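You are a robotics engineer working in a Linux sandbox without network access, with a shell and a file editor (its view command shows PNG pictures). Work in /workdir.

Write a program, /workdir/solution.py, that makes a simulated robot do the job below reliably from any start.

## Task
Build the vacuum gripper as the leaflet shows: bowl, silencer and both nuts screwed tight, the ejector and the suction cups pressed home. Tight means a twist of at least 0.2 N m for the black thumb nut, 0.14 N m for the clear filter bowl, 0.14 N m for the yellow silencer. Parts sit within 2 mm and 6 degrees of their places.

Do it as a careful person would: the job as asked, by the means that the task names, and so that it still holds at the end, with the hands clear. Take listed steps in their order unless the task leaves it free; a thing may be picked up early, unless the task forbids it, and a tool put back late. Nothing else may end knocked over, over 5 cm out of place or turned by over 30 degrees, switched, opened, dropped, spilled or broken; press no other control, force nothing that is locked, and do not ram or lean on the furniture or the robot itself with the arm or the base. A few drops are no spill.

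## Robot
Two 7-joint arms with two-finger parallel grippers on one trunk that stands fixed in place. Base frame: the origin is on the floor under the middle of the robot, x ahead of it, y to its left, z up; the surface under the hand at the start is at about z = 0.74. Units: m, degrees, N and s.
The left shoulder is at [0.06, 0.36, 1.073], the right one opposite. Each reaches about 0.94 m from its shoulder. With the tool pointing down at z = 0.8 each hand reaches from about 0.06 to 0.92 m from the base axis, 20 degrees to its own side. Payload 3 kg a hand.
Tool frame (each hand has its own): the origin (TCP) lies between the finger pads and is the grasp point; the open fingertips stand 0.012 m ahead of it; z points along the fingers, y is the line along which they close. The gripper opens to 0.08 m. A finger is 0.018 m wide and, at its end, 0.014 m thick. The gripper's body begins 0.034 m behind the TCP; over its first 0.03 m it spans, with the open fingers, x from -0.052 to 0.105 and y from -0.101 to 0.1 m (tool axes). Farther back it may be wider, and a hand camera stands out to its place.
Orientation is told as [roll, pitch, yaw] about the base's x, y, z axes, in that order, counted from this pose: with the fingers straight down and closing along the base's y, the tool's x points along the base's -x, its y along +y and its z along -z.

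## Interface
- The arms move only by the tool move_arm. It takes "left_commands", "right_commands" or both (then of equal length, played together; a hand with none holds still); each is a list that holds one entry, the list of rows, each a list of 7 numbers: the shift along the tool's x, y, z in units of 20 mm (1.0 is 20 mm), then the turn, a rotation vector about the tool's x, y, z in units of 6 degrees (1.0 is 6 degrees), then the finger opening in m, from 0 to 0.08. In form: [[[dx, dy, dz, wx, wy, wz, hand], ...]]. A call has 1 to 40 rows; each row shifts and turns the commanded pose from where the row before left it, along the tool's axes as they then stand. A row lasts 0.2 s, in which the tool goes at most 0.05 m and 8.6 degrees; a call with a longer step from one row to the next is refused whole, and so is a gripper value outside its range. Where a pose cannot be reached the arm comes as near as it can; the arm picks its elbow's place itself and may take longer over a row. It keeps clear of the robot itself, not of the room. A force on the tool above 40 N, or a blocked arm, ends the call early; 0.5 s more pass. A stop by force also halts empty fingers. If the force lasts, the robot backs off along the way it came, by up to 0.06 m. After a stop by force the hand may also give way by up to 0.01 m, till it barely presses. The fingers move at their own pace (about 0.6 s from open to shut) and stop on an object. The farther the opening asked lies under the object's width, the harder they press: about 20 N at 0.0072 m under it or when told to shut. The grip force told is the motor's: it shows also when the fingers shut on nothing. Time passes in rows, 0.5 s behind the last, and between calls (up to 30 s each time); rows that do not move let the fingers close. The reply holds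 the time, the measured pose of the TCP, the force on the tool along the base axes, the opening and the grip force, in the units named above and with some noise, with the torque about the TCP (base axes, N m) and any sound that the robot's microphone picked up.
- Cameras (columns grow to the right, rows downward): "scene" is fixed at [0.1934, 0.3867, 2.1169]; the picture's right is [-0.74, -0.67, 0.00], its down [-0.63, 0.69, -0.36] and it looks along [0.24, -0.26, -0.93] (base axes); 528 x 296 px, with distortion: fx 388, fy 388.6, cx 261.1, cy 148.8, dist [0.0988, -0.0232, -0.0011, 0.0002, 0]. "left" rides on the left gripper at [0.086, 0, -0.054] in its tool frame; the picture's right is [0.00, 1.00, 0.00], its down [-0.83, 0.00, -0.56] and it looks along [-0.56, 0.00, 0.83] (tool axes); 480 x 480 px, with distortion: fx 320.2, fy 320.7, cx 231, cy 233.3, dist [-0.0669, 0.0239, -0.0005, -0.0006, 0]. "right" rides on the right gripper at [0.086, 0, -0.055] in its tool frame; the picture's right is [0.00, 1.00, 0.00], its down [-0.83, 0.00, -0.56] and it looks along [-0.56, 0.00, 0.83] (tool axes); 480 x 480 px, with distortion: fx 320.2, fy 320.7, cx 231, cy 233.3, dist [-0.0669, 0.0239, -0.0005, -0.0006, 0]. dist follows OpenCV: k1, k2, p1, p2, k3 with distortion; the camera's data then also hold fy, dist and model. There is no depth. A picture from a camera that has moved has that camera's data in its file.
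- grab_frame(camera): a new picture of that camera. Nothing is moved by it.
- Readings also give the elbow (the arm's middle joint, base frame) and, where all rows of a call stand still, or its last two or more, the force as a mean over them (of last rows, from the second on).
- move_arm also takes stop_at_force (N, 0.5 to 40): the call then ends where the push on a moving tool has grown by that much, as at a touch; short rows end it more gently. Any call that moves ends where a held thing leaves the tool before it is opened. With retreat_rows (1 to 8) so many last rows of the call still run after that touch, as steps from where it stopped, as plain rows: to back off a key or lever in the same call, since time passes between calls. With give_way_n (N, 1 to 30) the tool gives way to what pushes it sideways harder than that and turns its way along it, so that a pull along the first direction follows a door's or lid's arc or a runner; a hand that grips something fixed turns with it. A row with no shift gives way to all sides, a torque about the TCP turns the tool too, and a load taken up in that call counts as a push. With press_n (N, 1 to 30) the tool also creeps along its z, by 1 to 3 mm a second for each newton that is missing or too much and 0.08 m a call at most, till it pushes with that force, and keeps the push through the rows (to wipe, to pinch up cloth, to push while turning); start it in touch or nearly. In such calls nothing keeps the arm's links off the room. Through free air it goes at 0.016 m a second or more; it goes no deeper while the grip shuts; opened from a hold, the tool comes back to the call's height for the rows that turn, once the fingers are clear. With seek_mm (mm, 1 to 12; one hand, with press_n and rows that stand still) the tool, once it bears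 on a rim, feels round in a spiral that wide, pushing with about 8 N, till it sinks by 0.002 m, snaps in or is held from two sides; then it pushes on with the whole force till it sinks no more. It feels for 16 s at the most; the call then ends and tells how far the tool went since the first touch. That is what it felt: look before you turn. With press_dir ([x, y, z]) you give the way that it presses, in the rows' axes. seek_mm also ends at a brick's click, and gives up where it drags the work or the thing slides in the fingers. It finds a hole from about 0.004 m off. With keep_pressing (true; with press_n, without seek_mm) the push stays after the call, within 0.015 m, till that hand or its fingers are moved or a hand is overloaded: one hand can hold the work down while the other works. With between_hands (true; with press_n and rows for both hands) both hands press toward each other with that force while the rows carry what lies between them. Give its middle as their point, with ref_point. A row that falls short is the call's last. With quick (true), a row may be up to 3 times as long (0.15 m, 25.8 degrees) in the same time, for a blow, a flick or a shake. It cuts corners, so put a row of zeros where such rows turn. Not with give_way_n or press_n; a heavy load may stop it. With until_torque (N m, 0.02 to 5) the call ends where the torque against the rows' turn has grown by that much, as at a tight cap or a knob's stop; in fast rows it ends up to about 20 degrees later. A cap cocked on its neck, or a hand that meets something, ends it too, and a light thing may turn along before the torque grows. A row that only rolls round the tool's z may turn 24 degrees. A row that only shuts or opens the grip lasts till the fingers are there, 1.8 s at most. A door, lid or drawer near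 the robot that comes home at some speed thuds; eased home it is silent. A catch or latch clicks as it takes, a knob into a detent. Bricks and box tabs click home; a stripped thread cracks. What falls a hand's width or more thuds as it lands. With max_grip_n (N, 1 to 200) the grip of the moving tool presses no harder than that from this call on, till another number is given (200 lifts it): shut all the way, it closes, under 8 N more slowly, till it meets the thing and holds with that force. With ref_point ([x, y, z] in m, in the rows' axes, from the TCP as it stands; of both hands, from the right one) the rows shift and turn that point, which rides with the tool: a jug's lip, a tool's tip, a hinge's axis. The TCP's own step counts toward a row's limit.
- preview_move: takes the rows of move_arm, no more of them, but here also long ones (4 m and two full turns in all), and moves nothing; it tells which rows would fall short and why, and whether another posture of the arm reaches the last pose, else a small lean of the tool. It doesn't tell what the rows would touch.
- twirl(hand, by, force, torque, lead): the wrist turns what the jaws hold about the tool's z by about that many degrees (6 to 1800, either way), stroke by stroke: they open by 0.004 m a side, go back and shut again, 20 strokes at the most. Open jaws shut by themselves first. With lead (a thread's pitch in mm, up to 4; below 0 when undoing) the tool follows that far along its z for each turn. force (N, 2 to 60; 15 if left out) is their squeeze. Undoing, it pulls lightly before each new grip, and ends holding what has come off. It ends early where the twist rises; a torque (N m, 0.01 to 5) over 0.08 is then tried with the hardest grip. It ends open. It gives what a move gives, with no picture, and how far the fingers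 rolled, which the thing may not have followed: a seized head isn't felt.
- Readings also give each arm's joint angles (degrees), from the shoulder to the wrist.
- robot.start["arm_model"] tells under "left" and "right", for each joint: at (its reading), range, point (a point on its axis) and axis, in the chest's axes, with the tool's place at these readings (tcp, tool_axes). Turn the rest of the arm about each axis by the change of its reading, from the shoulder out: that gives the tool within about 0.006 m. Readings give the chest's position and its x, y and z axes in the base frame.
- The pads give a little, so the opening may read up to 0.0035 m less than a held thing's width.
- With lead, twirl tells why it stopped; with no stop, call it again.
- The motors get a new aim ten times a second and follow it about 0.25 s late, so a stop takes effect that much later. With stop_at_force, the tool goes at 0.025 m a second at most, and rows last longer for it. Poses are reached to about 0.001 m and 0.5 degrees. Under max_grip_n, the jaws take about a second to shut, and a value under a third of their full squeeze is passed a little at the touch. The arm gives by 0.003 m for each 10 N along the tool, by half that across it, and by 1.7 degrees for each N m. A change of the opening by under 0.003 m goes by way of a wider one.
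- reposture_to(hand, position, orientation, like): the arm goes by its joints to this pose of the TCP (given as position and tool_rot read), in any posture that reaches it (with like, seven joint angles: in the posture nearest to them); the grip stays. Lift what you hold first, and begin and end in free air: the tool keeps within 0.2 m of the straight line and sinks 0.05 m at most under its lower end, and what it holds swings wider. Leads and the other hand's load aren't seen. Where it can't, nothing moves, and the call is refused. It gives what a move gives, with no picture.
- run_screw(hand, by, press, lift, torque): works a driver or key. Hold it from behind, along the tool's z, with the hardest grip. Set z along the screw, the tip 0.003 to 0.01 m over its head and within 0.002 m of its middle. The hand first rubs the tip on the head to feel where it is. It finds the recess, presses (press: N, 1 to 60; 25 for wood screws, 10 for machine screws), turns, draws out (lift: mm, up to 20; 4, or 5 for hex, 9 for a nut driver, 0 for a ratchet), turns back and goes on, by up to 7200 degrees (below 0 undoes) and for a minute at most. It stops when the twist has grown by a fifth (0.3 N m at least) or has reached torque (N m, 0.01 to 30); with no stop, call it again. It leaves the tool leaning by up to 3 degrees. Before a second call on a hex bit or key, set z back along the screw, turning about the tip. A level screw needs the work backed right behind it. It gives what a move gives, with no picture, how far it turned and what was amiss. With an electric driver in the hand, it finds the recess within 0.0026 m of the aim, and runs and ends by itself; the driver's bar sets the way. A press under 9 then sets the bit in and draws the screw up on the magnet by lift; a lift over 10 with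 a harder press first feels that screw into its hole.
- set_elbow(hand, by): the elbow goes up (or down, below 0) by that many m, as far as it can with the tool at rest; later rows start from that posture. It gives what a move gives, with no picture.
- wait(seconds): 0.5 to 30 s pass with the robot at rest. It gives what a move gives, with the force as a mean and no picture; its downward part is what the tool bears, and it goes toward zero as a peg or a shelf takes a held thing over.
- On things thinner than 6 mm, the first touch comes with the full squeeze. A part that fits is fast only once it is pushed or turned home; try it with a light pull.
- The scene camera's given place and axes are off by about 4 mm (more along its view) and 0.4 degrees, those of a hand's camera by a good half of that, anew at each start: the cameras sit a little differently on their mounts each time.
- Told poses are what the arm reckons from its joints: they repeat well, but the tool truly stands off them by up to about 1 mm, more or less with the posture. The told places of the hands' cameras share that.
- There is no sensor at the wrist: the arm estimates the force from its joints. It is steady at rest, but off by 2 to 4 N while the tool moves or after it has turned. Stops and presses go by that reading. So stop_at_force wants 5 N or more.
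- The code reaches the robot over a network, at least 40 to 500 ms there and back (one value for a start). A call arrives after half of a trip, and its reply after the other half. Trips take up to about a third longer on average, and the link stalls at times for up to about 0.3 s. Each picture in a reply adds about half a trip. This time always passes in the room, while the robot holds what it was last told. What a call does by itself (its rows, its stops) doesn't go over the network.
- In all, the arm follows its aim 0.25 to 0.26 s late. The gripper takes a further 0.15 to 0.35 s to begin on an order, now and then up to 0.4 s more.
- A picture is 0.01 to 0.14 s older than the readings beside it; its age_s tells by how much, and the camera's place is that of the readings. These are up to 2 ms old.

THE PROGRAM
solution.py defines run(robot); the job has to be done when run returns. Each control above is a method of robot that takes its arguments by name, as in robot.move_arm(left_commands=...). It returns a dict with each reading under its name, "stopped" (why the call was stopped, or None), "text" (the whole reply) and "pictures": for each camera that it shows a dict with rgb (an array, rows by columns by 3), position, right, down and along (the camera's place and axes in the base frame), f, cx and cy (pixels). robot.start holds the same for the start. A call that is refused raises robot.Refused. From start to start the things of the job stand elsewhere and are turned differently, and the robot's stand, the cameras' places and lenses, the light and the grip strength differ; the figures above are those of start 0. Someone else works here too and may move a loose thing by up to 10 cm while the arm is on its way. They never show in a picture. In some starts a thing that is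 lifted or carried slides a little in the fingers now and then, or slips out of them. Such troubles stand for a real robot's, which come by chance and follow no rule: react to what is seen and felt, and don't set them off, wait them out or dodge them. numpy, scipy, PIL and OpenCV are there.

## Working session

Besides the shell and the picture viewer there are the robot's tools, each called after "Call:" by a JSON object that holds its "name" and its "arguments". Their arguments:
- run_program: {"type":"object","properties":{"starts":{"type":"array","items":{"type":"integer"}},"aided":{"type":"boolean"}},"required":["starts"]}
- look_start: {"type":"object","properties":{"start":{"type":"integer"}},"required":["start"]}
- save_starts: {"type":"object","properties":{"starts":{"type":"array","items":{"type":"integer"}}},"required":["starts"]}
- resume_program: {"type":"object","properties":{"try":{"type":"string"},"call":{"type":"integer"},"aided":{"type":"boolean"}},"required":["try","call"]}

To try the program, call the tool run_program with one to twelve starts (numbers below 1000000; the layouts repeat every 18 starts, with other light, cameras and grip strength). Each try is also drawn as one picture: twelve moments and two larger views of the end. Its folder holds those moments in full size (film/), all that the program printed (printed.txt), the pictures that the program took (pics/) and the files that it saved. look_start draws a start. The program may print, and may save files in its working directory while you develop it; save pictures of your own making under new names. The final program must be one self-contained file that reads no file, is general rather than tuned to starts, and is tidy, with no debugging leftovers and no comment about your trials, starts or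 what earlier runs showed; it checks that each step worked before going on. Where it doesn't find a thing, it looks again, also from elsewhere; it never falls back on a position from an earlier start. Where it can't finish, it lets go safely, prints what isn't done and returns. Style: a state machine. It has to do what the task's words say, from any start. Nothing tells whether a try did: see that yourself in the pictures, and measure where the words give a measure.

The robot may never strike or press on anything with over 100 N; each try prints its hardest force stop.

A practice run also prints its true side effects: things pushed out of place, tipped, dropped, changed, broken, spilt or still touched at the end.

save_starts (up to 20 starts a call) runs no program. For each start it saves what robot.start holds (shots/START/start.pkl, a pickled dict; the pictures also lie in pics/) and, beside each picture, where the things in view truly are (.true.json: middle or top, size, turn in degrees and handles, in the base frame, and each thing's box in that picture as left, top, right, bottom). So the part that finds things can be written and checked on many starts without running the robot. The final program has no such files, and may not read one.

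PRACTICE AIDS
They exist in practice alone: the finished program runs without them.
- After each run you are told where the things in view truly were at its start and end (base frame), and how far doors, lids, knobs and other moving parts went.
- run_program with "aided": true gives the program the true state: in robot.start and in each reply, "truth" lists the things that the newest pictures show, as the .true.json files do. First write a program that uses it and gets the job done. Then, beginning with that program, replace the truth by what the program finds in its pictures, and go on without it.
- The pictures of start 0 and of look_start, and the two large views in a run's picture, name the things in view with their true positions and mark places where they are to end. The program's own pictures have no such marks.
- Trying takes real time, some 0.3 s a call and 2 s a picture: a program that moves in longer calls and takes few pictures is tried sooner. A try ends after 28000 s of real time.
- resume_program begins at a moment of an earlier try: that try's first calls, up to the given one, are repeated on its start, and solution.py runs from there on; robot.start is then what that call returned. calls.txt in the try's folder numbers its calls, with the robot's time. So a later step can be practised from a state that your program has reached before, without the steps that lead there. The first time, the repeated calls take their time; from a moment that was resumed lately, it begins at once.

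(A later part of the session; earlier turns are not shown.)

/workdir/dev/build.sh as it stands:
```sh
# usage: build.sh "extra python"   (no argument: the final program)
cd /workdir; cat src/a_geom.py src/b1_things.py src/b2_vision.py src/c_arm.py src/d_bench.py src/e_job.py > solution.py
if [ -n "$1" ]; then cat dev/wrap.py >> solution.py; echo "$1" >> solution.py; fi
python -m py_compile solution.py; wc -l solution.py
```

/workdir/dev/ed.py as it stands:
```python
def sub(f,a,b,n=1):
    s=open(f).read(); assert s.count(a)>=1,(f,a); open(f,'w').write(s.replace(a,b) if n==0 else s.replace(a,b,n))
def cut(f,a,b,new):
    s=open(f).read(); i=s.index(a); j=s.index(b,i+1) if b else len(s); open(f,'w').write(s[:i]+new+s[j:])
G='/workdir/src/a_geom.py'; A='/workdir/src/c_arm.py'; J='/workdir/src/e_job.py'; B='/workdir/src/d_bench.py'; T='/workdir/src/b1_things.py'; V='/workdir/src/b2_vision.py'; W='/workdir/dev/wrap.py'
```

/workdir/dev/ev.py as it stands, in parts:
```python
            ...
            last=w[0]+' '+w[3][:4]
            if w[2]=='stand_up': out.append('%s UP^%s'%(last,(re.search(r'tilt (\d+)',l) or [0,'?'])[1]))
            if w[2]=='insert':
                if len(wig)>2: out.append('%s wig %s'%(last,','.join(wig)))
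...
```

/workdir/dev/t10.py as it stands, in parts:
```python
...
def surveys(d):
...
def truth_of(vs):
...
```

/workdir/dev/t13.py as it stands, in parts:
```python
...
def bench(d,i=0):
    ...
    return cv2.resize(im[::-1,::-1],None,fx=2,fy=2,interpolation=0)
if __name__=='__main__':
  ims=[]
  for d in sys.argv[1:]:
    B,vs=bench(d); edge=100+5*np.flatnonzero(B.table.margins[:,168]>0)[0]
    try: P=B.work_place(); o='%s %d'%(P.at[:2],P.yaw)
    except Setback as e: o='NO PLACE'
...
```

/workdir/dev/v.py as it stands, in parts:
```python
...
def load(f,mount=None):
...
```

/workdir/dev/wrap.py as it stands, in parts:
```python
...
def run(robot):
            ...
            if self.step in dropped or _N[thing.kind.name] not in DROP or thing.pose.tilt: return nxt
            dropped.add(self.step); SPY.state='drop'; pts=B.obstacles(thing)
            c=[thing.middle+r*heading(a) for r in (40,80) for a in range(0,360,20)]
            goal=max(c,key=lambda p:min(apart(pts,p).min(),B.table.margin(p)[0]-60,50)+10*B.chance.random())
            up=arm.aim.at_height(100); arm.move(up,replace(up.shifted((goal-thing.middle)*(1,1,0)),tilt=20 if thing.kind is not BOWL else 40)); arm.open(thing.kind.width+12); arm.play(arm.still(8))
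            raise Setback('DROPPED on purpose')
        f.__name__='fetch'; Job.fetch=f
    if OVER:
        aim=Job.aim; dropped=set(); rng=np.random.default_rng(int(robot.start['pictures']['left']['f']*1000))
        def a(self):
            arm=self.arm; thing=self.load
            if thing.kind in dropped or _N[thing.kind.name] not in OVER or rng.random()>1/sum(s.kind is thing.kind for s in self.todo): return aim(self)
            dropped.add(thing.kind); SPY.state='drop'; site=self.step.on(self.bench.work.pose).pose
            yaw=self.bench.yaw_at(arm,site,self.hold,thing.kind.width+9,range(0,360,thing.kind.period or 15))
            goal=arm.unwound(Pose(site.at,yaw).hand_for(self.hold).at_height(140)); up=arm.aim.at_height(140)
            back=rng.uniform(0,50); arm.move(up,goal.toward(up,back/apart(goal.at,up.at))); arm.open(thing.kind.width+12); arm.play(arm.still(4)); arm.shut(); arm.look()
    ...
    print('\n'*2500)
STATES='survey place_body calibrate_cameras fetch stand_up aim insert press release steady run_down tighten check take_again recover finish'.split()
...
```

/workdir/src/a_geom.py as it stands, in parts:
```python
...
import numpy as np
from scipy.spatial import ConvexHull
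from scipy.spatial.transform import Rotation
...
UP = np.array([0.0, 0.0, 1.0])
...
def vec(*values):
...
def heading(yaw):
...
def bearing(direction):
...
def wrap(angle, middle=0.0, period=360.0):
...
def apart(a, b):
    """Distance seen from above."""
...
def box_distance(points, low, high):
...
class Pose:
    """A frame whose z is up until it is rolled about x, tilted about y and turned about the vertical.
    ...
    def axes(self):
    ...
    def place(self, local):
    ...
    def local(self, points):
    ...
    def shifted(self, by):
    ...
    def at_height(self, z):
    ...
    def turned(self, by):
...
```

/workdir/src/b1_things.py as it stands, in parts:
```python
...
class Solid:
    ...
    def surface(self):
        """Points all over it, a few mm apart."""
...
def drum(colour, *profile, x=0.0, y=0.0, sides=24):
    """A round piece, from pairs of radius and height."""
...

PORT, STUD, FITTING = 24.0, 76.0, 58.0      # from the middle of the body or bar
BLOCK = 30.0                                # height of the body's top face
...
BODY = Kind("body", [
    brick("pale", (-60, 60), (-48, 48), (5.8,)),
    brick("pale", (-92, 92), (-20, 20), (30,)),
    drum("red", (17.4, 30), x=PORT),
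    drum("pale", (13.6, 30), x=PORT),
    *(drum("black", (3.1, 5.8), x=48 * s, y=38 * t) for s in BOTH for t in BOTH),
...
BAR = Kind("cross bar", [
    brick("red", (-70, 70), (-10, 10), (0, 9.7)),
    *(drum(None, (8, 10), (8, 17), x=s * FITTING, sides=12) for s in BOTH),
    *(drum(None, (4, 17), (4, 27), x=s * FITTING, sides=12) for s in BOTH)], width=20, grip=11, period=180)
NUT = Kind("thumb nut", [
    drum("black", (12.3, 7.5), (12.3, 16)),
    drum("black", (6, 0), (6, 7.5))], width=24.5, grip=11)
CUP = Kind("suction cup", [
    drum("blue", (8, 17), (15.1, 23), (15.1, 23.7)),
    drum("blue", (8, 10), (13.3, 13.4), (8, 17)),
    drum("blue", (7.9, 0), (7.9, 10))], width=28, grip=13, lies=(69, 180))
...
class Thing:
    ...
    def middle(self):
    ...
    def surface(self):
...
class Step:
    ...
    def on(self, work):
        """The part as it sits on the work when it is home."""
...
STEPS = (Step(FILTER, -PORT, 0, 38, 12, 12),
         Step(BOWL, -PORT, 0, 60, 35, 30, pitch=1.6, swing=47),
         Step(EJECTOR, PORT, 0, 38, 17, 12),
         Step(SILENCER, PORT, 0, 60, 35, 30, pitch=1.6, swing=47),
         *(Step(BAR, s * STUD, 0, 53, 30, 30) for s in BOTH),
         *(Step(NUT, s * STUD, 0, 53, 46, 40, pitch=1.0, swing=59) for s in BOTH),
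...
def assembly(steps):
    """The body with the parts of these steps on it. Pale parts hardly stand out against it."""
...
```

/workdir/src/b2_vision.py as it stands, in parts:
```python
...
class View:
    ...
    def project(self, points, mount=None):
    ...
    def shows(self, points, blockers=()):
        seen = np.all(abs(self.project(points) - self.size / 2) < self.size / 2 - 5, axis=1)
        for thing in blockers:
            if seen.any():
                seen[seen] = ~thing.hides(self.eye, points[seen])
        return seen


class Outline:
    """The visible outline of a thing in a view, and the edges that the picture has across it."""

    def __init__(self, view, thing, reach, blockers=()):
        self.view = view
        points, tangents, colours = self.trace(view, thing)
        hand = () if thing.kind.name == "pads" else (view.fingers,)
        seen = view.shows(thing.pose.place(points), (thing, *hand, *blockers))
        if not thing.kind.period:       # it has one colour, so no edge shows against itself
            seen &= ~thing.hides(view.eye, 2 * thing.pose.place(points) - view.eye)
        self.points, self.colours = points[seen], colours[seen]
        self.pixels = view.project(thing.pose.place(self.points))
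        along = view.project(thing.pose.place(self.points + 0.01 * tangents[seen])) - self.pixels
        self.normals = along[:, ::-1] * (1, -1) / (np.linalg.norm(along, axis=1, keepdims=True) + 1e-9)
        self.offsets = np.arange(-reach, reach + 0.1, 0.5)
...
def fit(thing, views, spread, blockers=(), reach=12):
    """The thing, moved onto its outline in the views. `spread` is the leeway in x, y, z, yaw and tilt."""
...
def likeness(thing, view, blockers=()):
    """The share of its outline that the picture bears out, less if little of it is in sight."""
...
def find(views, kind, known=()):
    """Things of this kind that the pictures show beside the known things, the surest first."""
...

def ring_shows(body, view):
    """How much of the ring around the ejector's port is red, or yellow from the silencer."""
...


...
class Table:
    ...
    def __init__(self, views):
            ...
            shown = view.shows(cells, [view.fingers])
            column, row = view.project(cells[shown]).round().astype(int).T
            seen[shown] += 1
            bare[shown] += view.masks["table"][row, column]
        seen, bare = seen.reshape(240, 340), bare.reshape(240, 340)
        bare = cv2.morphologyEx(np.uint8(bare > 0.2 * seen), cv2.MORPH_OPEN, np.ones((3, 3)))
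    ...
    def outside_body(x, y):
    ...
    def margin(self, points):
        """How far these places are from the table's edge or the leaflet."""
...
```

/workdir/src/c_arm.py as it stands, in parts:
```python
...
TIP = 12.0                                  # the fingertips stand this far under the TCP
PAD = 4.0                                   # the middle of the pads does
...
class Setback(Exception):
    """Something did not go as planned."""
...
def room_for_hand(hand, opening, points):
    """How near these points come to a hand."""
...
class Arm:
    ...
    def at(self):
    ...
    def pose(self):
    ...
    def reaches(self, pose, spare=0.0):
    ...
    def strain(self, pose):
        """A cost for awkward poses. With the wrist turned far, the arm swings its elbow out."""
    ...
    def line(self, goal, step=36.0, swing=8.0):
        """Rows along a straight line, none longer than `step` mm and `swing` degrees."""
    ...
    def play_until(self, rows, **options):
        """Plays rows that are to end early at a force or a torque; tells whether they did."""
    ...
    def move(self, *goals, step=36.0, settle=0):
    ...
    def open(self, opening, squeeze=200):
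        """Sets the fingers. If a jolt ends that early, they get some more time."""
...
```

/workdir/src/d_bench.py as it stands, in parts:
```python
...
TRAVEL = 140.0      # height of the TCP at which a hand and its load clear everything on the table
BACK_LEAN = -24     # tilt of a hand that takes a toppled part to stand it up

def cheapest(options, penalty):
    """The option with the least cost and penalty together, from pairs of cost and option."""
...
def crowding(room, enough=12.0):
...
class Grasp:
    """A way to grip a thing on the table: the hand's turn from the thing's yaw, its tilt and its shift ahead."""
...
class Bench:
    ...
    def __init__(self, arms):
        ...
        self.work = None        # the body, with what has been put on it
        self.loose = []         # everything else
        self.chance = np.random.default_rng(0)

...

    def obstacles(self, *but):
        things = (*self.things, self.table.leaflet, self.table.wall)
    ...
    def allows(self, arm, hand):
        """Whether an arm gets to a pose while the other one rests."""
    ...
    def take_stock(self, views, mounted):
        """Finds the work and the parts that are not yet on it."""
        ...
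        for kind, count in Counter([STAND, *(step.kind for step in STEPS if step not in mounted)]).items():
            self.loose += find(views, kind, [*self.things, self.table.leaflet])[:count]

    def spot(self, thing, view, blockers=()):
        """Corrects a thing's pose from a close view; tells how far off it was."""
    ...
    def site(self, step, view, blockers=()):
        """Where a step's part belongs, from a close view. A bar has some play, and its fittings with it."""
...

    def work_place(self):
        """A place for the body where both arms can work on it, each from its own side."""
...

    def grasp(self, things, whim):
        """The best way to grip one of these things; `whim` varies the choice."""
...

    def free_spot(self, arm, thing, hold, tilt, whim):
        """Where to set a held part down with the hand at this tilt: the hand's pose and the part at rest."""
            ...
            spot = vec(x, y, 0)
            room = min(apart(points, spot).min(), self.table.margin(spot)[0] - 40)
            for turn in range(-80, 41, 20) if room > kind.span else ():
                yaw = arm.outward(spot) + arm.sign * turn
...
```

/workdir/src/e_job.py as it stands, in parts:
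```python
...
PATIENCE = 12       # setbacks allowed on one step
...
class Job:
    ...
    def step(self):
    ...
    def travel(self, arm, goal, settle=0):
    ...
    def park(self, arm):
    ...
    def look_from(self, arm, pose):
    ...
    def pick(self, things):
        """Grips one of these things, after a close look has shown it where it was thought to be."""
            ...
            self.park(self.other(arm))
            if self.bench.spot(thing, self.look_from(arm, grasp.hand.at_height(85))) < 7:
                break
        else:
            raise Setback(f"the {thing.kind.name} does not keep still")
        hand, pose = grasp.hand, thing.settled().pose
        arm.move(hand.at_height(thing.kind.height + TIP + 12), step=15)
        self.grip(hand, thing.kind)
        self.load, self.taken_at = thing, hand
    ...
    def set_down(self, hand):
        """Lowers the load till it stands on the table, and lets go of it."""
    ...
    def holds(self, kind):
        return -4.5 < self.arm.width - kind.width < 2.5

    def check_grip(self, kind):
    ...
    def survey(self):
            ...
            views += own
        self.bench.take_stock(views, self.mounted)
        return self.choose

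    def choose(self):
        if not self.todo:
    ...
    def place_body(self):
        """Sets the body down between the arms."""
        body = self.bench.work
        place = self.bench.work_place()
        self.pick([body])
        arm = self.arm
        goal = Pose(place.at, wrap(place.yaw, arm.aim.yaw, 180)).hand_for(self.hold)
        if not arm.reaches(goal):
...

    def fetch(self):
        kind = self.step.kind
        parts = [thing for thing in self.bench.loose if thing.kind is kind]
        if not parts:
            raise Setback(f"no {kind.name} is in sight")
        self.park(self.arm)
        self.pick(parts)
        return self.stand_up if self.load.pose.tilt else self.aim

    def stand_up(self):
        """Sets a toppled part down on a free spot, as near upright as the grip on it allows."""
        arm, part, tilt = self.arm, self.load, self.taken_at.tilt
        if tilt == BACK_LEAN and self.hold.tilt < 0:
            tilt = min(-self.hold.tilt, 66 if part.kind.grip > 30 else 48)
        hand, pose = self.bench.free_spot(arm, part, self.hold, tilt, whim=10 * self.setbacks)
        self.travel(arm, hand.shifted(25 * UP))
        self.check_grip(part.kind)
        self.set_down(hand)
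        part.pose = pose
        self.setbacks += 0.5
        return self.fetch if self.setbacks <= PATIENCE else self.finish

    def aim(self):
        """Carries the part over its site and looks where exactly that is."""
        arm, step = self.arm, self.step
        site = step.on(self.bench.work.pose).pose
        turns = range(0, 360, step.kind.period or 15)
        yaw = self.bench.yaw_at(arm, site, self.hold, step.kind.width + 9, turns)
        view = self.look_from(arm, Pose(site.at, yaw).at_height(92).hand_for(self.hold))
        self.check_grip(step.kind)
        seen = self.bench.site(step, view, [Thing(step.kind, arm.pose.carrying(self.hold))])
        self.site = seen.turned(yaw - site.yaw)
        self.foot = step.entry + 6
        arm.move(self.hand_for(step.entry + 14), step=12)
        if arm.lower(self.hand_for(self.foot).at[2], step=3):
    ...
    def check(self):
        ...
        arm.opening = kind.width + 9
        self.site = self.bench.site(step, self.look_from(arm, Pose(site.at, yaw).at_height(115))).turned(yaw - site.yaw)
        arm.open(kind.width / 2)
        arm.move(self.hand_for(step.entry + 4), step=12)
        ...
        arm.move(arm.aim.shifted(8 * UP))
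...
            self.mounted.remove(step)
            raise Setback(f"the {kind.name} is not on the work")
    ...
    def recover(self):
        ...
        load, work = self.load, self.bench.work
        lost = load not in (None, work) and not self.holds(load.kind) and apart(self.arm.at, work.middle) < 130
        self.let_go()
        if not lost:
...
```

```bash
cd /workdir; cat > dev/t15.py <<'EOF'
# carve strays in surveys
exec(open('dev/t13.py').read().split("if __name__=='__main__':\n  ims")[0])
from scipy import ndimage
def carve(views,kind,known,table):
    grid=np.moveaxis(np.mgrid[250:950:4,-500:620:4,2:90:4],0,-1).astype(float); pts=grid.reshape(-1,3)
    ok=np.repeat(np.concatenate([table.margin(r) for r in grid[:,:,0]])>5,grid.shape[2]); idx=np.flatnonzero(ok); yes=np.zeros(len(pts),int); masks=[]
    for v in views:
        m=np.uint8(v.masks[kind.colour]); masks.append(cv2.dilate(m,np.ones((3,3))))
        for t in (*known,v.fingers):
            for s in t.kind.solids:
                if (s.colour or 'pale')==kind.colour or t is v.fingers:
                    h=cv2.convexHull(np.int32(v.project(t.pose.place(s.corners)).round())); cv2.fillConvexPoly(m,h,0); cv2.polylines(m,[h],True,0,7)
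        px=v.project(pts[idx]).round().astype(int); ins=np.all((px>=0)&(px<v.size),axis=1)
        yes[idx[ins]]+=m[px[ins,1],px[ins,0]]
    idx=np.flatnonzero(yes>=3)
    for v,m in zip(views,masks):
        s=v.shows(pts[idx],[*known,v.fingers]); px=v.project(pts[idx][s]).round().astype(int); s[s]=m[px[:,1],px[:,0]]==0; idx=idx[~s]
    full=np.zeros(len(pts),bool); full[idx]=True; lab,n=ndimage.label(full.reshape(grid.shape[:3]),np.ones((3,3,3)))
    return sorted((grid[lab==i] for i in range(1,n+1)),key=len,reverse=True)
if __name__=='__main__':
  for a in sys.argv[1:]:
    r,call=a.split(':'); d=glob.glob('runs/02[6-9]_start'+r)[0]; S=surveys(d); i=next(i for i,fs in enumerate(S) if int(fs[0].split('/')[-1][1:5])>=int(call))
    B,vs=bench(d,i); kind=STEPS[vs[0].d['step']].kind; t0=time.process_time()
    known=[t for t in B.things if t.kind is not kind]+[B.table.leaflet]
    C=carve(vs,kind,known,B.table); T=[(c,tilt) for k,c,tilt,f in truth_of(vs) if k is kind]
    print(a,kind.name,'%.1fs'%(time.process_time()-t0),'found',[(t.middle[:2].round(),t.pose.tilt) for t in B.loose if t.kind is kind])
    for c in C[:3]:
        m=c.mean(0); t=min(T,key=lambda t:np.linalg.norm(t[0]-m),default=(m*0,0))
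        if len(c)>10: print('    n%d at%s ext%s err%s ^%d'%(len(c),m.round(),np.ptp(c,axis=0),(m-t[0]).round(),t[1]))
EOF
python dev/t15.py 94:70 94:212 94:452 94:616 95:560 95:880 96:690 96:910 97:263 97:612 97:1160 2>&1 | cut -c1-160
```

```text
94:70 filter element 2.5s found []
    n525 at[ 934. -282.   76.] ext[ 28. 184.  20.] err[ 468. -324.   46.] ^0
    n218 at[936. 575.  79.] ext[28. 60. 20.] err[470. 533.  49.] ^0
    n147 at[938. 397.  79.] ext[28. 28. 20.] err[472. 355.  49.] ^0
94:212 filter bowl 2.2s found []
    n444 at[ 935. -325.   74.] ext[ 28. 192.  24.] err[ 486. -395.   26.] ^0
    n245 at[936. 521.  79.] ext[28. 64. 20.] err[487. 451.  31.] ^0
    n129 at[ 939. -148.   79.] ext[24. 80. 20.] err[ 490. -218.   31.] ^0
94:452 silencer 2.1s found [(array([465.,  48.]), np.float64(0.0))]
    n571 at[449.  66.  49.] ext[24. 28. 84.] err[-1.  0. -4.] ^0
94:616 cross bar 2.3s found [(array([676., 460.]), np.float64(0.0))]
    n1242 at[473.  48.  24.] ext[108.  80.  60.] err[ -3.   2. -11.] ^21
    n1021 at[673. 458.  13.] ext[132.  72.  40.] err[-2. -2. -0.] ^0
95:560 cross bar 2.0s found [(array([612., 343.]), np.float64(0.0))]
    n760 at[613. 344.  11.] ext[88. 80. 28.] err[ 0.  2. -2.] ^0
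    n686 at[573. 118.  28.] ext[132.  32.  56.] err[10.  6.  3.] ^123
    n68 at[559. 303.  10.] ext[16. 24. 24.] err[-54. -39.  -3.] ^0
95:880 suction cup 2.1s found [(array([442., 149.]), np.float64(0.0))]
    n195 at[549. 161.  24.] ext[32. 32. 56.] err[-6.  3. 12.] ^0
    n56 at[450. 146.  12.] ext[12. 16. 28.] err[ 7. -1.  0.] ^0
    n24 at[434. 152.  12.] ext[12. 12. 24.] err[-9.  5.  0.] ^0
96:690 thumb nut 2.1s found []
    n137 at[592. -97.  12.] ext[32. 16. 28.] err[-1. -4.  0.] ^90
    n82 at[ 839. -186.   10.] ext[60.  8. 20.] err[246. -93.  -2.] ^90
    n14 at[456.  -8.   6.] ext[16.  8. 12.] err[123.  28. -48.] ^0
96:910 suction cup 2.1s found [(array([460.,   4.]), np.float64(69.0))]
    n227 at[458.   5.  13.] ext[28. 28. 32.] err[-3.  1.  1.] ^69
    n195 at[395. -64.  12.] ext[20. 28. 32.] err[ 0. -4. -0.] ^69
97:263 ejector 1.9s found []
    n74 at[467.  18.  53.] ext[ 8. 12. 56.] err[ 0.  0. -1.] ^0
97:612 cross bar 2.3s found []
    n722 at[461. 174.  16.] ext[ 72. 100.  40.] err[14.  6.  6.] ^90
    n34 at[433.  28.  36.] ext[12.  8. 28.] err[-21. -70.  -7.] ^0
97:1160 suction cup 2.6s found [(array([393., -51.]), np.float64(0.0))]
    n270 at[500. -88.  15.] ext[28. 28. 40.] err[-3. -4.  3.] ^69
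    n234 at[426. 129.  28.] ext[24. 24. 56.] err[ 1.  2. -4.] ^180
    n131 at[393. -51.  14.] ext[24. 24. 32.] err[-0. -0.  2.] ^0
```

```bash
cd /workdir; cp -r src /tmp/src_before_stray; cat > /tmp/e.py <<'EOF'
exec(open('dev/ed.py').read())
sub(G,"from scipy.spatial import ConvexHull","from scipy import ndimage\nfrom scipy.spatial import ConvexHull")
sub(T,'''PORT, STUD, FITTING =''','''class Lump(Kind):
    """A stray part of which little more is known than where the fingers can take it."""

    def __init__(self, kind, width, grip):
        super().__init__(kind.name, [drum(None, (kind.span / 2, 0), (kind.span / 2, kind.height))], width, grip, 180)


PORT, STUD, FITTING =''')
sub(V,'''        return seen


class Outline:''','''        return seen

    def within(self, mask, points):
        column, row = np.clip(self.project(points).round(), 0, self.size - 1).astype(int).T
        return mask[row, column] > 0

    def unexplained(self, colour, known):
        """The pixels of a colour that no known thing accounts for."""
        mask = np.pad(np.uint8(self.masks[colour])[1:-1, 1:-1], 1)
        for thing in (*known, self.fingers):
            for solid in (solid for solid in thing.kind.solids if solid.colour == colour or thing is self.fingers):
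                hull = cv2.convexHull(np.int32(self.project(thing.pose.place(solid.corners)).round()))
                cv2.polylines(cv2.fillConvexPoly(mask, hull, 0), [hull], True, 0, 7)
        return mask


class Outline:''')
sub(V,'''            column, row = view.project(cells[shown]).round().astype(int).T
            seen[shown] += 1
            bare[shown] += view.masks["table"][row, column]
''','''            seen += shown
            bare += shown & view.within(view.masks["table"], cells)
''')
sub(V,'''def ring_shows(body, view):''','''def clouds(views, colour, known):
    """Clusters of points that have a colour from all sides and belong to no known thing."""
    grid = np.moveaxis(np.mgrid[250:950:4, -500:620:4, 2:90:4], 0, -1)
    points = grid.reshape(-1, 3)
    full = sum(view.within(view.unexplained(colour, known), points) for view in views) >= 3
    for view in views:
        mask = cv2.dilate(np.uint8(view.masks[colour]), np.ones((3, 3)))
        full[full] = view.within(mask, points[full]) | ~view.shows(points[full], [*known, view.fingers])
    full = full.reshape(grid.shape[:3])
    labels, count = ndimage.label(ndimage.binary_dilation(full, iterations=2))
    return [grid[full & (labels == label + 1)] for label in range(count)]


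def lumps(cloud, kind):
    """The places and directions in which the part in this cloud can be gripped, each as a thing."""
    middle = cloud.mean(axis=0) * (1, 1, 0)
    _, (long, short), axes = np.linalg.svd((cloud - middle)[:, :2], full_matrices=False)
    for turn, along in product(range(0, 180, 90 if long > 1.4 * short else 15), (0, -35, 35)):
        frame = Pose(middle, bearing(axes[0]) + turn)
        _, y, z = frame.local(cloud[abs(frame.local(cloud)[:, 0] - along) < 10]).T
        if len(z) > len(cloud) / 12 and np.ptp(y) < 60:
            yield Thing(Lump(kind, np.ptp(y) + 4, z.mean() - 2), replace(frame, at=frame.place((along, y.mean(), 0))))


def ring_shows(body, view):''')
sub(B,'''        self.loose = []         # everything else
''','''        self.place = None       # where it is to stand
        self.loose = []         # everything else
        self.stray = []         # the lumps of a part that cannot be taken in the usual way
''')
sub(B,'''            self.loose += find(views, kind, [*self.things, self.table.leaflet])[:count]
''','''            found = find(views, kind, [*self.things, self.table.leaflet])
            self.loose += [it for it in found if table.outside_body(*work.pose.local(it.middle)[:2]) >= 0][:count]

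    def find_stray(self, views, kind, count):
        """If fewer parts than needed can be gripped, looks for one that lies on the work, by it or oddly."""
        awkward = [thing for thing in self.parts(kind) if not self.can_grasp([thing])]
        self.stray = []
        if kind.colour == "pale" or len(self.parts(kind)) - len(awkward) >= count:
            return
        known = [thing for thing in (*self.things, self.table.leaflet) if thing not in awkward]
        for cloud in sorted(clouds(views, kind.colour, known), key=len):
            fits = len(cloud) > 30 and apart(cloud, cloud.mean(axis=0)).max() < kind.span / 2 + 16
            if fits and self.table.margin(cloud.mean(axis=0))[0] > 0 and self.can_grasp(list(lumps(cloud, kind))):
                self.stray = list(lumps(cloud, kind))
        if self.stray:
            self.loose = [it for it in self.loose if it in known or apart(it.middle, self.stray[0].middle) > 20]
''')
sub(B,'''    def obstacles(self, *but):''','''    def parts(self, kind):
        return [thing for thing in self.loose if thing.kind is kind]

    def obstacles(self, *but):''')
cut(B,"    def work_place(self):","    def grasp(self, things, whim):",'''    def gaps(self, place):
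        """How near each round part stands to a place of the work. Nuts and cups must leave room for the bars."""
        return {thing: box_distance(abs(place.local(thing.middle)), (0, 0, 0),
                                    (95, 75, 99) if thing.kind in (NUT, CUP) else (92, 48, 99)) - thing.kind.width / 2
                for thing in self.loose if not thing.kind.period}

    def choose_place(self):
        """Finds a place where both arms can work on the body, each from its side; tells which parts stand there."""
        points, fixed = self.obstacles(self.work), self.obstacles(self.work, *self.gaps(self.work.pose))
        with_bars = Thing(assembly(STEPS[:6]), Pose(vec(0, 0, 0))).surface
        bar_hands = [[grasp.hand for _, grasp in self.grasps([bar]) if grasp.tilt == 0] for bar in self.parts(BAR)]
        options = []
        for x, y, yaw in product(range(330, 700, 10), range(-100, 161, 10), range(75, 106, 5)):
            cost = 0.5 * max(0, abs(x - 520) - 70) + 1.0 * max(0, abs(y) - 70) + 2 * abs(yaw - 90)
            options.append((cost + 0.1 * apart(vec(x, y), self.work.middle), Pose(vec(x, y, 0), yaw)))

        @cache
        def near(x, y):
            return [cloud[apart(cloud, vec(x, y)) < 230] for cloud in (points, fixed)]

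        def penalty(place):
            anything, staying = (abs(place.local(cloud)) for cloud in near(*place.at[:2]))
            room = box_distance(staying, (0, 0, 0), (92, 48, 400)).min(initial=99)
            sites = (step.on(place).pose.at for step in STEPS if step.y)
            if (room < GAP or self.table.margin(place.place(BODY.solids[0].corners)).min() < 15
                    or not all(arm.reaches(Pose(at, -45 * arm.sign), 30) for at in sites for arm in self.arms)):
                return np.inf
            gaps = np.array([room, *self.gaps(place).values()])
            tall = place.place(with_bars[with_bars[:, 2] > 40])
            at_bars = min((max((room_for_hand(hand, 36, tall) for hand in hands), default=99) for hands in bar_hands),
                          default=99)
            under_cameras = box_distance(anything, (150, 0, 32), (220, 25, 400)).min(initial=99) < 4
            return (150 * sum(gaps < GAP) + 0.08 * crowding(gaps[gaps >= GAP].min(), enough=32) + crowding(at_bars)
                    + 20 * under_cameras)

        self.place = cheapest(options, penalty)
        return [thing for thing, gap in self.gaps(self.place).items() if gap < GAP]

    def grasps(self, things):
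        """The ways within reach to grip one of these things, each with its cost. Those by the work go first."""
        for arm, thing in product(self.arms, things):
            kind, toppled = thing.kind, thing.pose.tilt
            turns = range(0, 360, 180 if kind.period or toppled % 180 else 15)
            tilts = ((0, BACK_LEAN) if toppled else range(-18, 46, 9) if isinstance(kind, Lump)
                     else range(0, -16 if kind.period else -31, -5))
            for turn, tilt, along in product(turns, tilts, (35, -35) if kind is BAR else (0,)):
                grasp = Grasp(arm, thing, turn, tilt, along)
                hand, rights_it = grasp.hand, tilt == BACK_LEAN and 180 in (turn, toppled)
                cost = 200 - 150 * rights_it if toppled else 10 * (along < 0) + 3 * abs(tilt)
                if self.allows(arm, hand):
                    yield cost + arm.strain(hand) + 0.7 * min(200, apart(thing.middle, self.work.middle)), grasp

''')
sub(B,'''    def free_spot(self''','''    def can_grasp(self, things):
        with suppress(Setback):
            return bool(self.grasp(things, whim=0))
        return False

    def free_spot(self''')
sub(B,'''            room = min(apart(points, spot).min(), self.table.margin(spot)[0] - 40)
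            for turn in range(-80, 41, 20) if room > kind.span else ():''','''            room = min(apart(points, spot).min(), apart(self.place.at, spot) - 110, self.table.margin(spot)[0] - 40)
            for turn in range(-80, 41, 20) if room > min(kind.span, 110) else ():''')
sub(J,'''        self.bench.take_stock(views, self.mounted)
''','''        self.bench.take_stock(views, self.mounted)
        needed = [step for step in self.todo if step.kind is self.step.kind and step not in self.mounted]
        self.bench.find_stray(views, self.step.kind, len(needed))
''')
sub(J,'''        """Sets the body down between the arms."""
        body = self.bench.work
        place = self.bench.work_place()
        self.pick([body])
        arm = self.arm
''','''        """Sets the body down between the arms, once there is room for it."""
        body = self.bench.work
        self.pick(self.bench.choose_place() or [body])
        if self.load is not body:
            return self.set_aside
        arm, place = self.arm, self.bench.place
''')
cut(J,"    def fetch(self):","    def aim(self):",'''    def fetch(self):
        parts = self.bench.stray or self.bench.parts(self.step.kind)
        if not parts:
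            raise Setback(f"no {self.step.kind.name} is in sight")
        self.park(self.arm)
        self.pick(parts)
        return self.pull_clear if self.bench.stray else self.set_aside if self.load.pose.tilt else self.aim

    def pull_clear(self):
        """Draws a stray part out from under a bar."""
        arm, work = self.arm, self.bench.work
        above = work.surface[work.surface[:, 2] > max(BLOCK + 6, arm.at[2])]
        if self.step.kind in (NUT, CUP) and apart(above, self.load.middle).min(initial=99) < 18:
            away = heading(wrap(arm.aim.yaw, bearing(self.load.middle - work.middle), 180))
            arm.play_until(arm.line(arm.aim.shifted(40 * away + UP), step=4), stop_at_force=8)
        self.hold = replace(self.hold, at=-PAD * UP)
        return self.set_aside

    def set_aside(self):
        """Sets a part down on a free spot, as near upright as the grip on it allows."""
        arm, part, tilt = self.arm, self.load, self.taken_at.tilt
        if tilt == BACK_LEAN and self.hold.tilt < 0:
            tilt = min(-self.hold.tilt, 66 if part.kind.grip > 30 else 48)
        hand, pose = self.bench.free_spot(arm, part, self.hold, tilt, whim=10 * self.setbacks)
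        self.travel(arm, hand.shifted(40 * UP))
        self.check_grip(part.kind)
        self.set_down(hand)
        part.pose = pose
        if part.kind.name == BAR.name:      # a finger tips it over if it stands on its edge
            arm.move(hand.shifted(12 * UP), hand.shifted(12 * UP + (-1) ** self.surveys * 45 * hand.axes[:, 1]), step=6)
        self.setbacks += 0.5
        return self.finish if self.setbacks > PATIENCE else self.survey if self.bench.stray else self.choose

''')
sub(J,'''            if self.bench.spot(thing, self.look_from(arm, grasp.hand.at_height(85))) < 7:
                break
''','''            view = self.look_from(arm, grasp.hand.at_height(105 if thing in self.bench.stray else 85))
            if thing in self.bench.stray or self.bench.spot(thing, view) < 7:
                break
''')
sub(J,'''        arm.move(hand.at_height(thing.kind.height + TIP + 12), step=15)
''','''        if thing not in self.bench.stray:
            arm.move(hand.at_height(thing.kind.height + TIP + 12), step=15)
''')
sub(J,'''        return -4.5 < self.arm.width - kind.width < 2.5
''','''        return self.arm.width > 6 if isinstance(kind, Lump) else -4.5 < self.arm.width - kind.width < 2.5
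''')
sub(J,'''        lost = load not in (None, work) and not self.holds(load.kind) and apart(self.arm.at, work.middle) < 130
''','''        lost = load in self.bench.loose and not self.holds(load.kind) and apart(self.arm.at, work.middle) < 130
''')
sub(J,'''        self.site = self.bench.site(step, self.look_from(arm, Pose(site.at, yaw).at_height(115))).turned(yaw - site.yaw)
''','''        view = self.look_from(arm, Pose(site.at, yaw).at_height(115))
        seen = self.bench.site(step, view)
        self.site = seen.turned(yaw - site.yaw)
''')
sub(J,'''        if not touched or self.foot < step.seat - 3:
''','''        felt = Thing(kind, seen.at_height(self.foot))
        askew = kind is BAR and likeness(fit(felt, [view], (1, 1, 0.5, 1.5, 0), reach=5), view) < 0.3
        if askew or not touched or self.foot < step.seat - 3:
''')
sub(W,"fetch stand_up aim","fetch pull_clear set_aside aim")
sub(W,"rng=np.random.default_rng(int(robot.start['pictures']['left']['f']*1000))","rng=np.random.default_rng(int(np.asarray(robot.start['pictures']['left']['rgb']).sum()))")
sub('dev/ev.py',"'stand_up'","'set_aside'")
sub('dev/ev.py',"            if w[2]=='insert':","            if w[2]=='pull_clear': out.append('%s LUMP %s'%(last,w[7]))\n            if w[2]=='insert':")
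sub('dev/t13.py',"P=B.work_place(); o='%s %d'%(P.at[:2],P.yaw)","t0=time.process_time(); X=B.choose_place(); P=B.place; o='%s %d gap %.0f move %s %.1fs'%(P.at[:2],P.yaw,min(g for g in B.gaps(P).values() if g>=10),[t.kind.name for t in X],time.process_time()-t0)")
sub('dev/t9.py',"P=B.work_place();","B.choose_place(); P=B.place;")
sub(B,"BACK_LEAN = -24 ","GAP = 10.0          # least room between the work and another thing\nBACK_LEAN = -24 ")
EOF
python /tmp/e.py; sh dev/build.sh x=1; python dev/t13.py runs/026_start96 runs/024* runs/025_start8[2-7] 2>&1 | cut -c1-150
```

```text
1607 solution.py
t96 6 n 13 edge 275 [550.  80.] 90 gap 26 move ['suction cup'] 5.9s grasp left room 24
t70 16 n 13 edge 275 [340.  40.] 85 gap 83 move [] 4.1s grasp left room 55
t71 17 n 13 edge 270 [550.  80.] 90 gap 26 move [] 0.7s grasp left room 12
t72 0 n 13 edge 275 [430.  20.] 90 gap 27 move [] 0.8s grasp left room 14
t73 1 n 13 edge 275 [340.  40.] 85 gap 16 move [] 5.5s grasp left room 14
t74 2 n 13 edge 275 [420. 110.] 90 gap 31 move [] 3.0s grasp left room 16
t75 3 n 13 edge 275 [380.  10.] 90 gap 21 move [] 3.1s grasp left room 39
t76 4 n 13 edge 270 [430.  70.] 90 gap 67 move [] 0.3s grasp left room 55
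t77 5 n 13 edge 375 [500.  70.] 90 gap 35 move [] 0.4s grasp left room 55
t78 6 n 13 edge 275 [340.  40.] 85 gap 13 move [] 5.2s grasp left room 24
t79 7 n 13 edge 275 [480.  10.] 90 gap 39 move [] 0.4s grasp left room 33
t80 8 n 13 edge 275 [ 490. -100.] 105 gap 25 move [] 5.2s grasp left room 29
t81 9 n 13 edge 270 [540.  90.] 90 gap 42 move [] 0.7s grasp left room 55
t82 10 n 13 edge 270 [430.  70.] 90 gap 36 move [] 0.7s grasp left room 15
t83 11 n 13 edge 280 [550.  80.] 90 gap 36 move [] 0.6s grasp left room 47
t84 12 n 13 edge 270 [340. -10.] 90 gap 35 move [] 6.0s grasp left room 12
t85 13 n 13 edge 270 [540.  90.] 90 gap 38 move [] 0.7s grasp left room 55
t86 14 n 13 edge 275 [430. -20.] 90 gap 32 move [] 1.1s grasp left room 9
t87 15 n 13 edge 275 [520.  90.] 90 gap 34 move [] 1.0s grasp left room 55
```

```bash
cd /workdir && ls && wc -l src/* && cat dev/build.sh && cat dev/wrap.py
```

```text
__pycache__
dev
pics
runs
shots
solution.py
src
start0
view
   99 src/a_geom.py
  178 src/b1_things.py
  361 src/b2_vision.py
  182 src/c_arm.py
  248 src/d_bench.py
  423 src/e_job.py
 1491 total
# usage: build.sh "extra python"   (no argument: the final program)
cd /workdir; cat src/a_geom.py src/b1_things.py src/b2_vision.py src/c_arm.py src/d_bench.py src/e_job.py > solution.py
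if [ -n "$1" ]; then cat dev/wrap.py >> solution.py; echo "$1" >> solution.py; fi
python -m py_compile solution.py; wc -l solution.py


# ======== development wrapper
import pickle, time, traceback
np.set_printoptions(suppress=True, precision=1, linewidth=250)
_N = {'body':'body','filter element':'element','filter bowl':'bowl','ejector':'ejector','silencer':'silencer','cross bar':'bar','thumb nut':'nut','suction cup':'cup'}
class Spy:
    def __init__(s, r): s.r=r; s.start=r.start; s.Refused=r.Refused; s.n=0; s.truth=[]; s.t=0; s.f=open('calls.log','w'); s.job=None; s.state=''; s.pics=0
    def __getattr__(s, name):
        def call(**k):
            try: o=getattr(s.r,name)(**k)
            except s.r.Refused as e:
                print('   REFUSED',name,e); raise
            s.n+=1; s.truth=o.get('truth',s.truth); s.t=o.get('t',s.t)
            if name=='grab_frame': s.pic=o['pictures'][k['camera']]; return o
            if name=='preview_move': return o
            side=k.get('hand') or ('left' if 'left_commands' in k else 'right')
            opts={a:b for a,b in k.items() if 'commands' not in a}
            extra={a:b for a,b in o.items() if not a.startswith(('left_','right_','chest','stopped')) and a not in('text','t','truth','pictures') and 'allow' not in a and 'so far' not in a and name!='set_elbow'}
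            at=from_base(o[side+'_position'])
            line='%d %.1f %s %s %s n%d %s at%s rot%s F%s Tz%s w%.1f g%.0f j%s %s %s %s'%(s.n,s.t,s.state,name[:4],side[0],len(k.get(side+'_commands',[[]])[0]),opts or '',at,o[side+'_tool_rot'],o[side+'_ft_force'],o[side+'_torque'][2],o[side+'_gripper_width']*1000,o[side+'_gripper_force'],np.int32(o[side+'_joint angles']),extra or '',(o['stopped'] or '')[:150],s.rel(at))
            print(line,file=s.f,flush=True)
            if extra and not (list(extra)==['heard'] and extra['heard']=='snap'): print('   NOTE',s.n,s.t,s.state,str(extra)[:300])
            return o
        return call
    def near(s,name,at): return min((t for t in s.truth if name in t['name']),key=lambda t:np.linalg.norm(from_base(t['centre'])-at),default=None)
    def rel(s,at):
        if not s.job or not s.job.todo: return ''
        t=s.near(_N[s.job.step.kind.name] if s.job.placed else 'body',at); B=s.near('body',at); x=''
        if t: x+='| part-tcp%s foot %.0f yaw %d tilt %d'%(from_base(t['centre'])-at,t['foot_top_z'][0]*1000-740,t['yaw'],t['tilt'])
        if B: x+=' body%s %d'%(from_base(B['centre'])[:2],B['yaw'])
        return x
def _state(name):
    f=getattr(Job,name)
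    def g(self,*a):
        SPY.state=name; c=time.process_time(); n=SPY.n
        try: pickle.dump({k:v for k,v in self.__dict__.items()},open('job_%04d_%s.pkl'%(n,name),'wb')) if name in SAVE else 0
        except Exception as e: print('nosave',e)
        try: return f(self,*a)
        finally:
            print('%4d %6.1f %-10s %-8s %s foot %s w%.1f cpu%.1f %s'%(n,SPY.t,name[:10],_N[self.step.kind.name] if self.todo else '',self.arm.side[0],None if self.foot is None else round(self.foot,1),self.arm.width,time.process_time()-c,SPY.rel(self.arm.at) if name!='check' else ''),flush=True)
    g.__name__=name; setattr(Job,name,g)
Arm.__getstate__=lambda s:{k:({a:b for a,b in v.items() if a!='pictures'} if k=='reply' else v) for k,v in s.__dict__.items() if k!='robot'}
_look=Arm.look
def look(self):
    v=_look(self); j=SPY.job; d=dict(SPY.pic); d['rgb']=cv2.imencode('.png',np.asarray(d['rgb']))[1]
    P=lambda p:None if p is None else (p.at,p.yaw,p.tilt)
    d.update(truth=SPY.truth,side=self.side,mount=self.mount,read={k:x for k,x in self.reply.items() if k not in('pictures','truth','arm_model')},hold=P(j.hold),work=P(j.bench.work and j.bench.work.pose),step=len(STEPS)-len(j.todo),mounted=[STEPS.index(m) for m in j.mounted],loose=[(t.kind.name,P(t.pose)) for t in j.bench.loose])
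    pickle.dump(d,open('v%04d_%s.pkl'%(SPY.n,SPY.state),'wb')); return v
Arm.look=look
_spot=Bench.spot
def spot(self,thing,view,blockers=()):
    try: r=_spot(self,thing,view,blockers); return r
    finally:
        t=SPY.near(_N[thing.kind.name],thing.middle)
        print('        spot %s L%.2f z%.1f'%(_N[thing.kind.name],likeness(thing,view,blockers),thing.pose.at[2]),'err',t and (thing.pose.at-from_base(t['centre']))[:2] if not thing.pose.tilt else t and (thing.middle-from_base(t['centre'])),t and t['tilt'])
Bench.spot=spot
_wig=Job.wiggle
def wiggle(self,r): print('        wiggle',r,'at foot %.1f'%self.foot,SPY.rel(self.arm.at)); return _wig(self,r)
Job.wiggle=wiggle
SAVE=()
def run(robot):
    global SPY, STEPS
    if not SCREW:
        STEPS=tuple(replace(s,seat=s.rest,pitch=0) if s.pitch else s for s in STEPS)
        chk=Job.check
        def check(self):
            global TOLERANCE
            TOLERANCE=5.9 if self.step.kind is CUP else 2.0
            try: return chk(self)
            except Setback as e:
                if self.step.kind is CUP and 'not on the work' in str(e) and self.foot>38:
                    self.mounted.append(self.step); self.bench.work.kind=assembly(self.mounted); self.todo.pop(0); self.setbacks=0; return self.choose
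                raise
        Job.check=check
    for n in STATES: _state(n)
    SPY=Spy(robot); job=SPY.job=Job(SPY)
    if DROP:
        fetch=Job.fetch; dropped=set()
        def f(self):
            nxt=fetch(self); arm=self.arm; thing=self.load; B=self.bench
            if self.step in dropped or _N[thing.kind.name] not in DROP or thing.pose.tilt: return nxt
            dropped.add(self.step); SPY.state='drop'; pts=B.obstacles(thing)
            c=[thing.middle+r*heading(a) for r in (40,80) for a in range(0,360,20)]
            goal=max(c,key=lambda p:min(apart(pts,p).min(),B.table.margin(p)[0]-60,50)+10*B.chance.random())
            up=arm.aim.at_height(100); arm.move(up,replace(up.shifted((goal-thing.middle)*(1,1,0)),tilt=20 if thing.kind is not BOWL else 40)); arm.open(thing.kind.width+12); arm.play(arm.still(8))
            raise Setback('DROPPED on purpose')
        f.__name__='fetch'; Job.fetch=f
    if OVER:
        aim=Job.aim; dropped=set(); rng=np.random.default_rng(int(np.asarray(robot.start['pictures']['left']['rgb']).sum()))
        def a(self):
            arm=self.arm; thing=self.load
            if thing.kind in dropped or _N[thing.kind.name] not in OVER or rng.random()>1/sum(s.kind is thing.kind for s in self.todo): return aim(self)
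            dropped.add(thing.kind); SPY.state='drop'; site=self.step.on(self.bench.work.pose).pose
            yaw=self.bench.yaw_at(arm,site,self.hold,thing.kind.width+9,range(0,360,thing.kind.period or 15))
            goal=arm.unwound(Pose(site.at,yaw).hand_for(self.hold).at_height(140)); up=arm.aim.at_height(140)
            back=rng.uniform(0,50); arm.move(up,goal.toward(up,back/apart(goal.at,up.at))); arm.open(thing.kind.width+12); arm.play(arm.still(4)); arm.shut(); arm.look()
            print('   FELL %s back %.0f'%(thing.kind.name,back),(lambda t:t and (self.bench.work.pose.local(from_base(t['centre'])),t['tilt'],t['yaw']))(SPY.near(_N[thing.kind.name],arm.aim.carrying(self.hold).at)))
            raise Setback('DROPPED on purpose')
        a.__name__='aim'; Job.aim=a
    if SKIP:
        rec=Job.recover
        def recover(self):
            r=rec(self)
            if self.setbacks>=5 and self.placed: print('SKIPPED',self.step.kind.name); self.todo.pop(0); self.setbacks=0; return self.survey
            return r
        Job.recover=recover
    try:
        job.run()
        if FINAL:
            job.survey(); print('final',job.bench.work.pose,[(t.kind.name,t.pose.at) for t in job.bench.loose])
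    except Exception: traceback.print_exc(file=__import__('sys').stdout)
    print('\n'*2500)
STATES='survey place_body calibrate_cameras fetch pull_clear set_aside aim insert press release steady run_down tighten check take_again recover finish'.split()
DROP=(); OVER=(); SCREW=True; SKIP=False; FINAL=False
```

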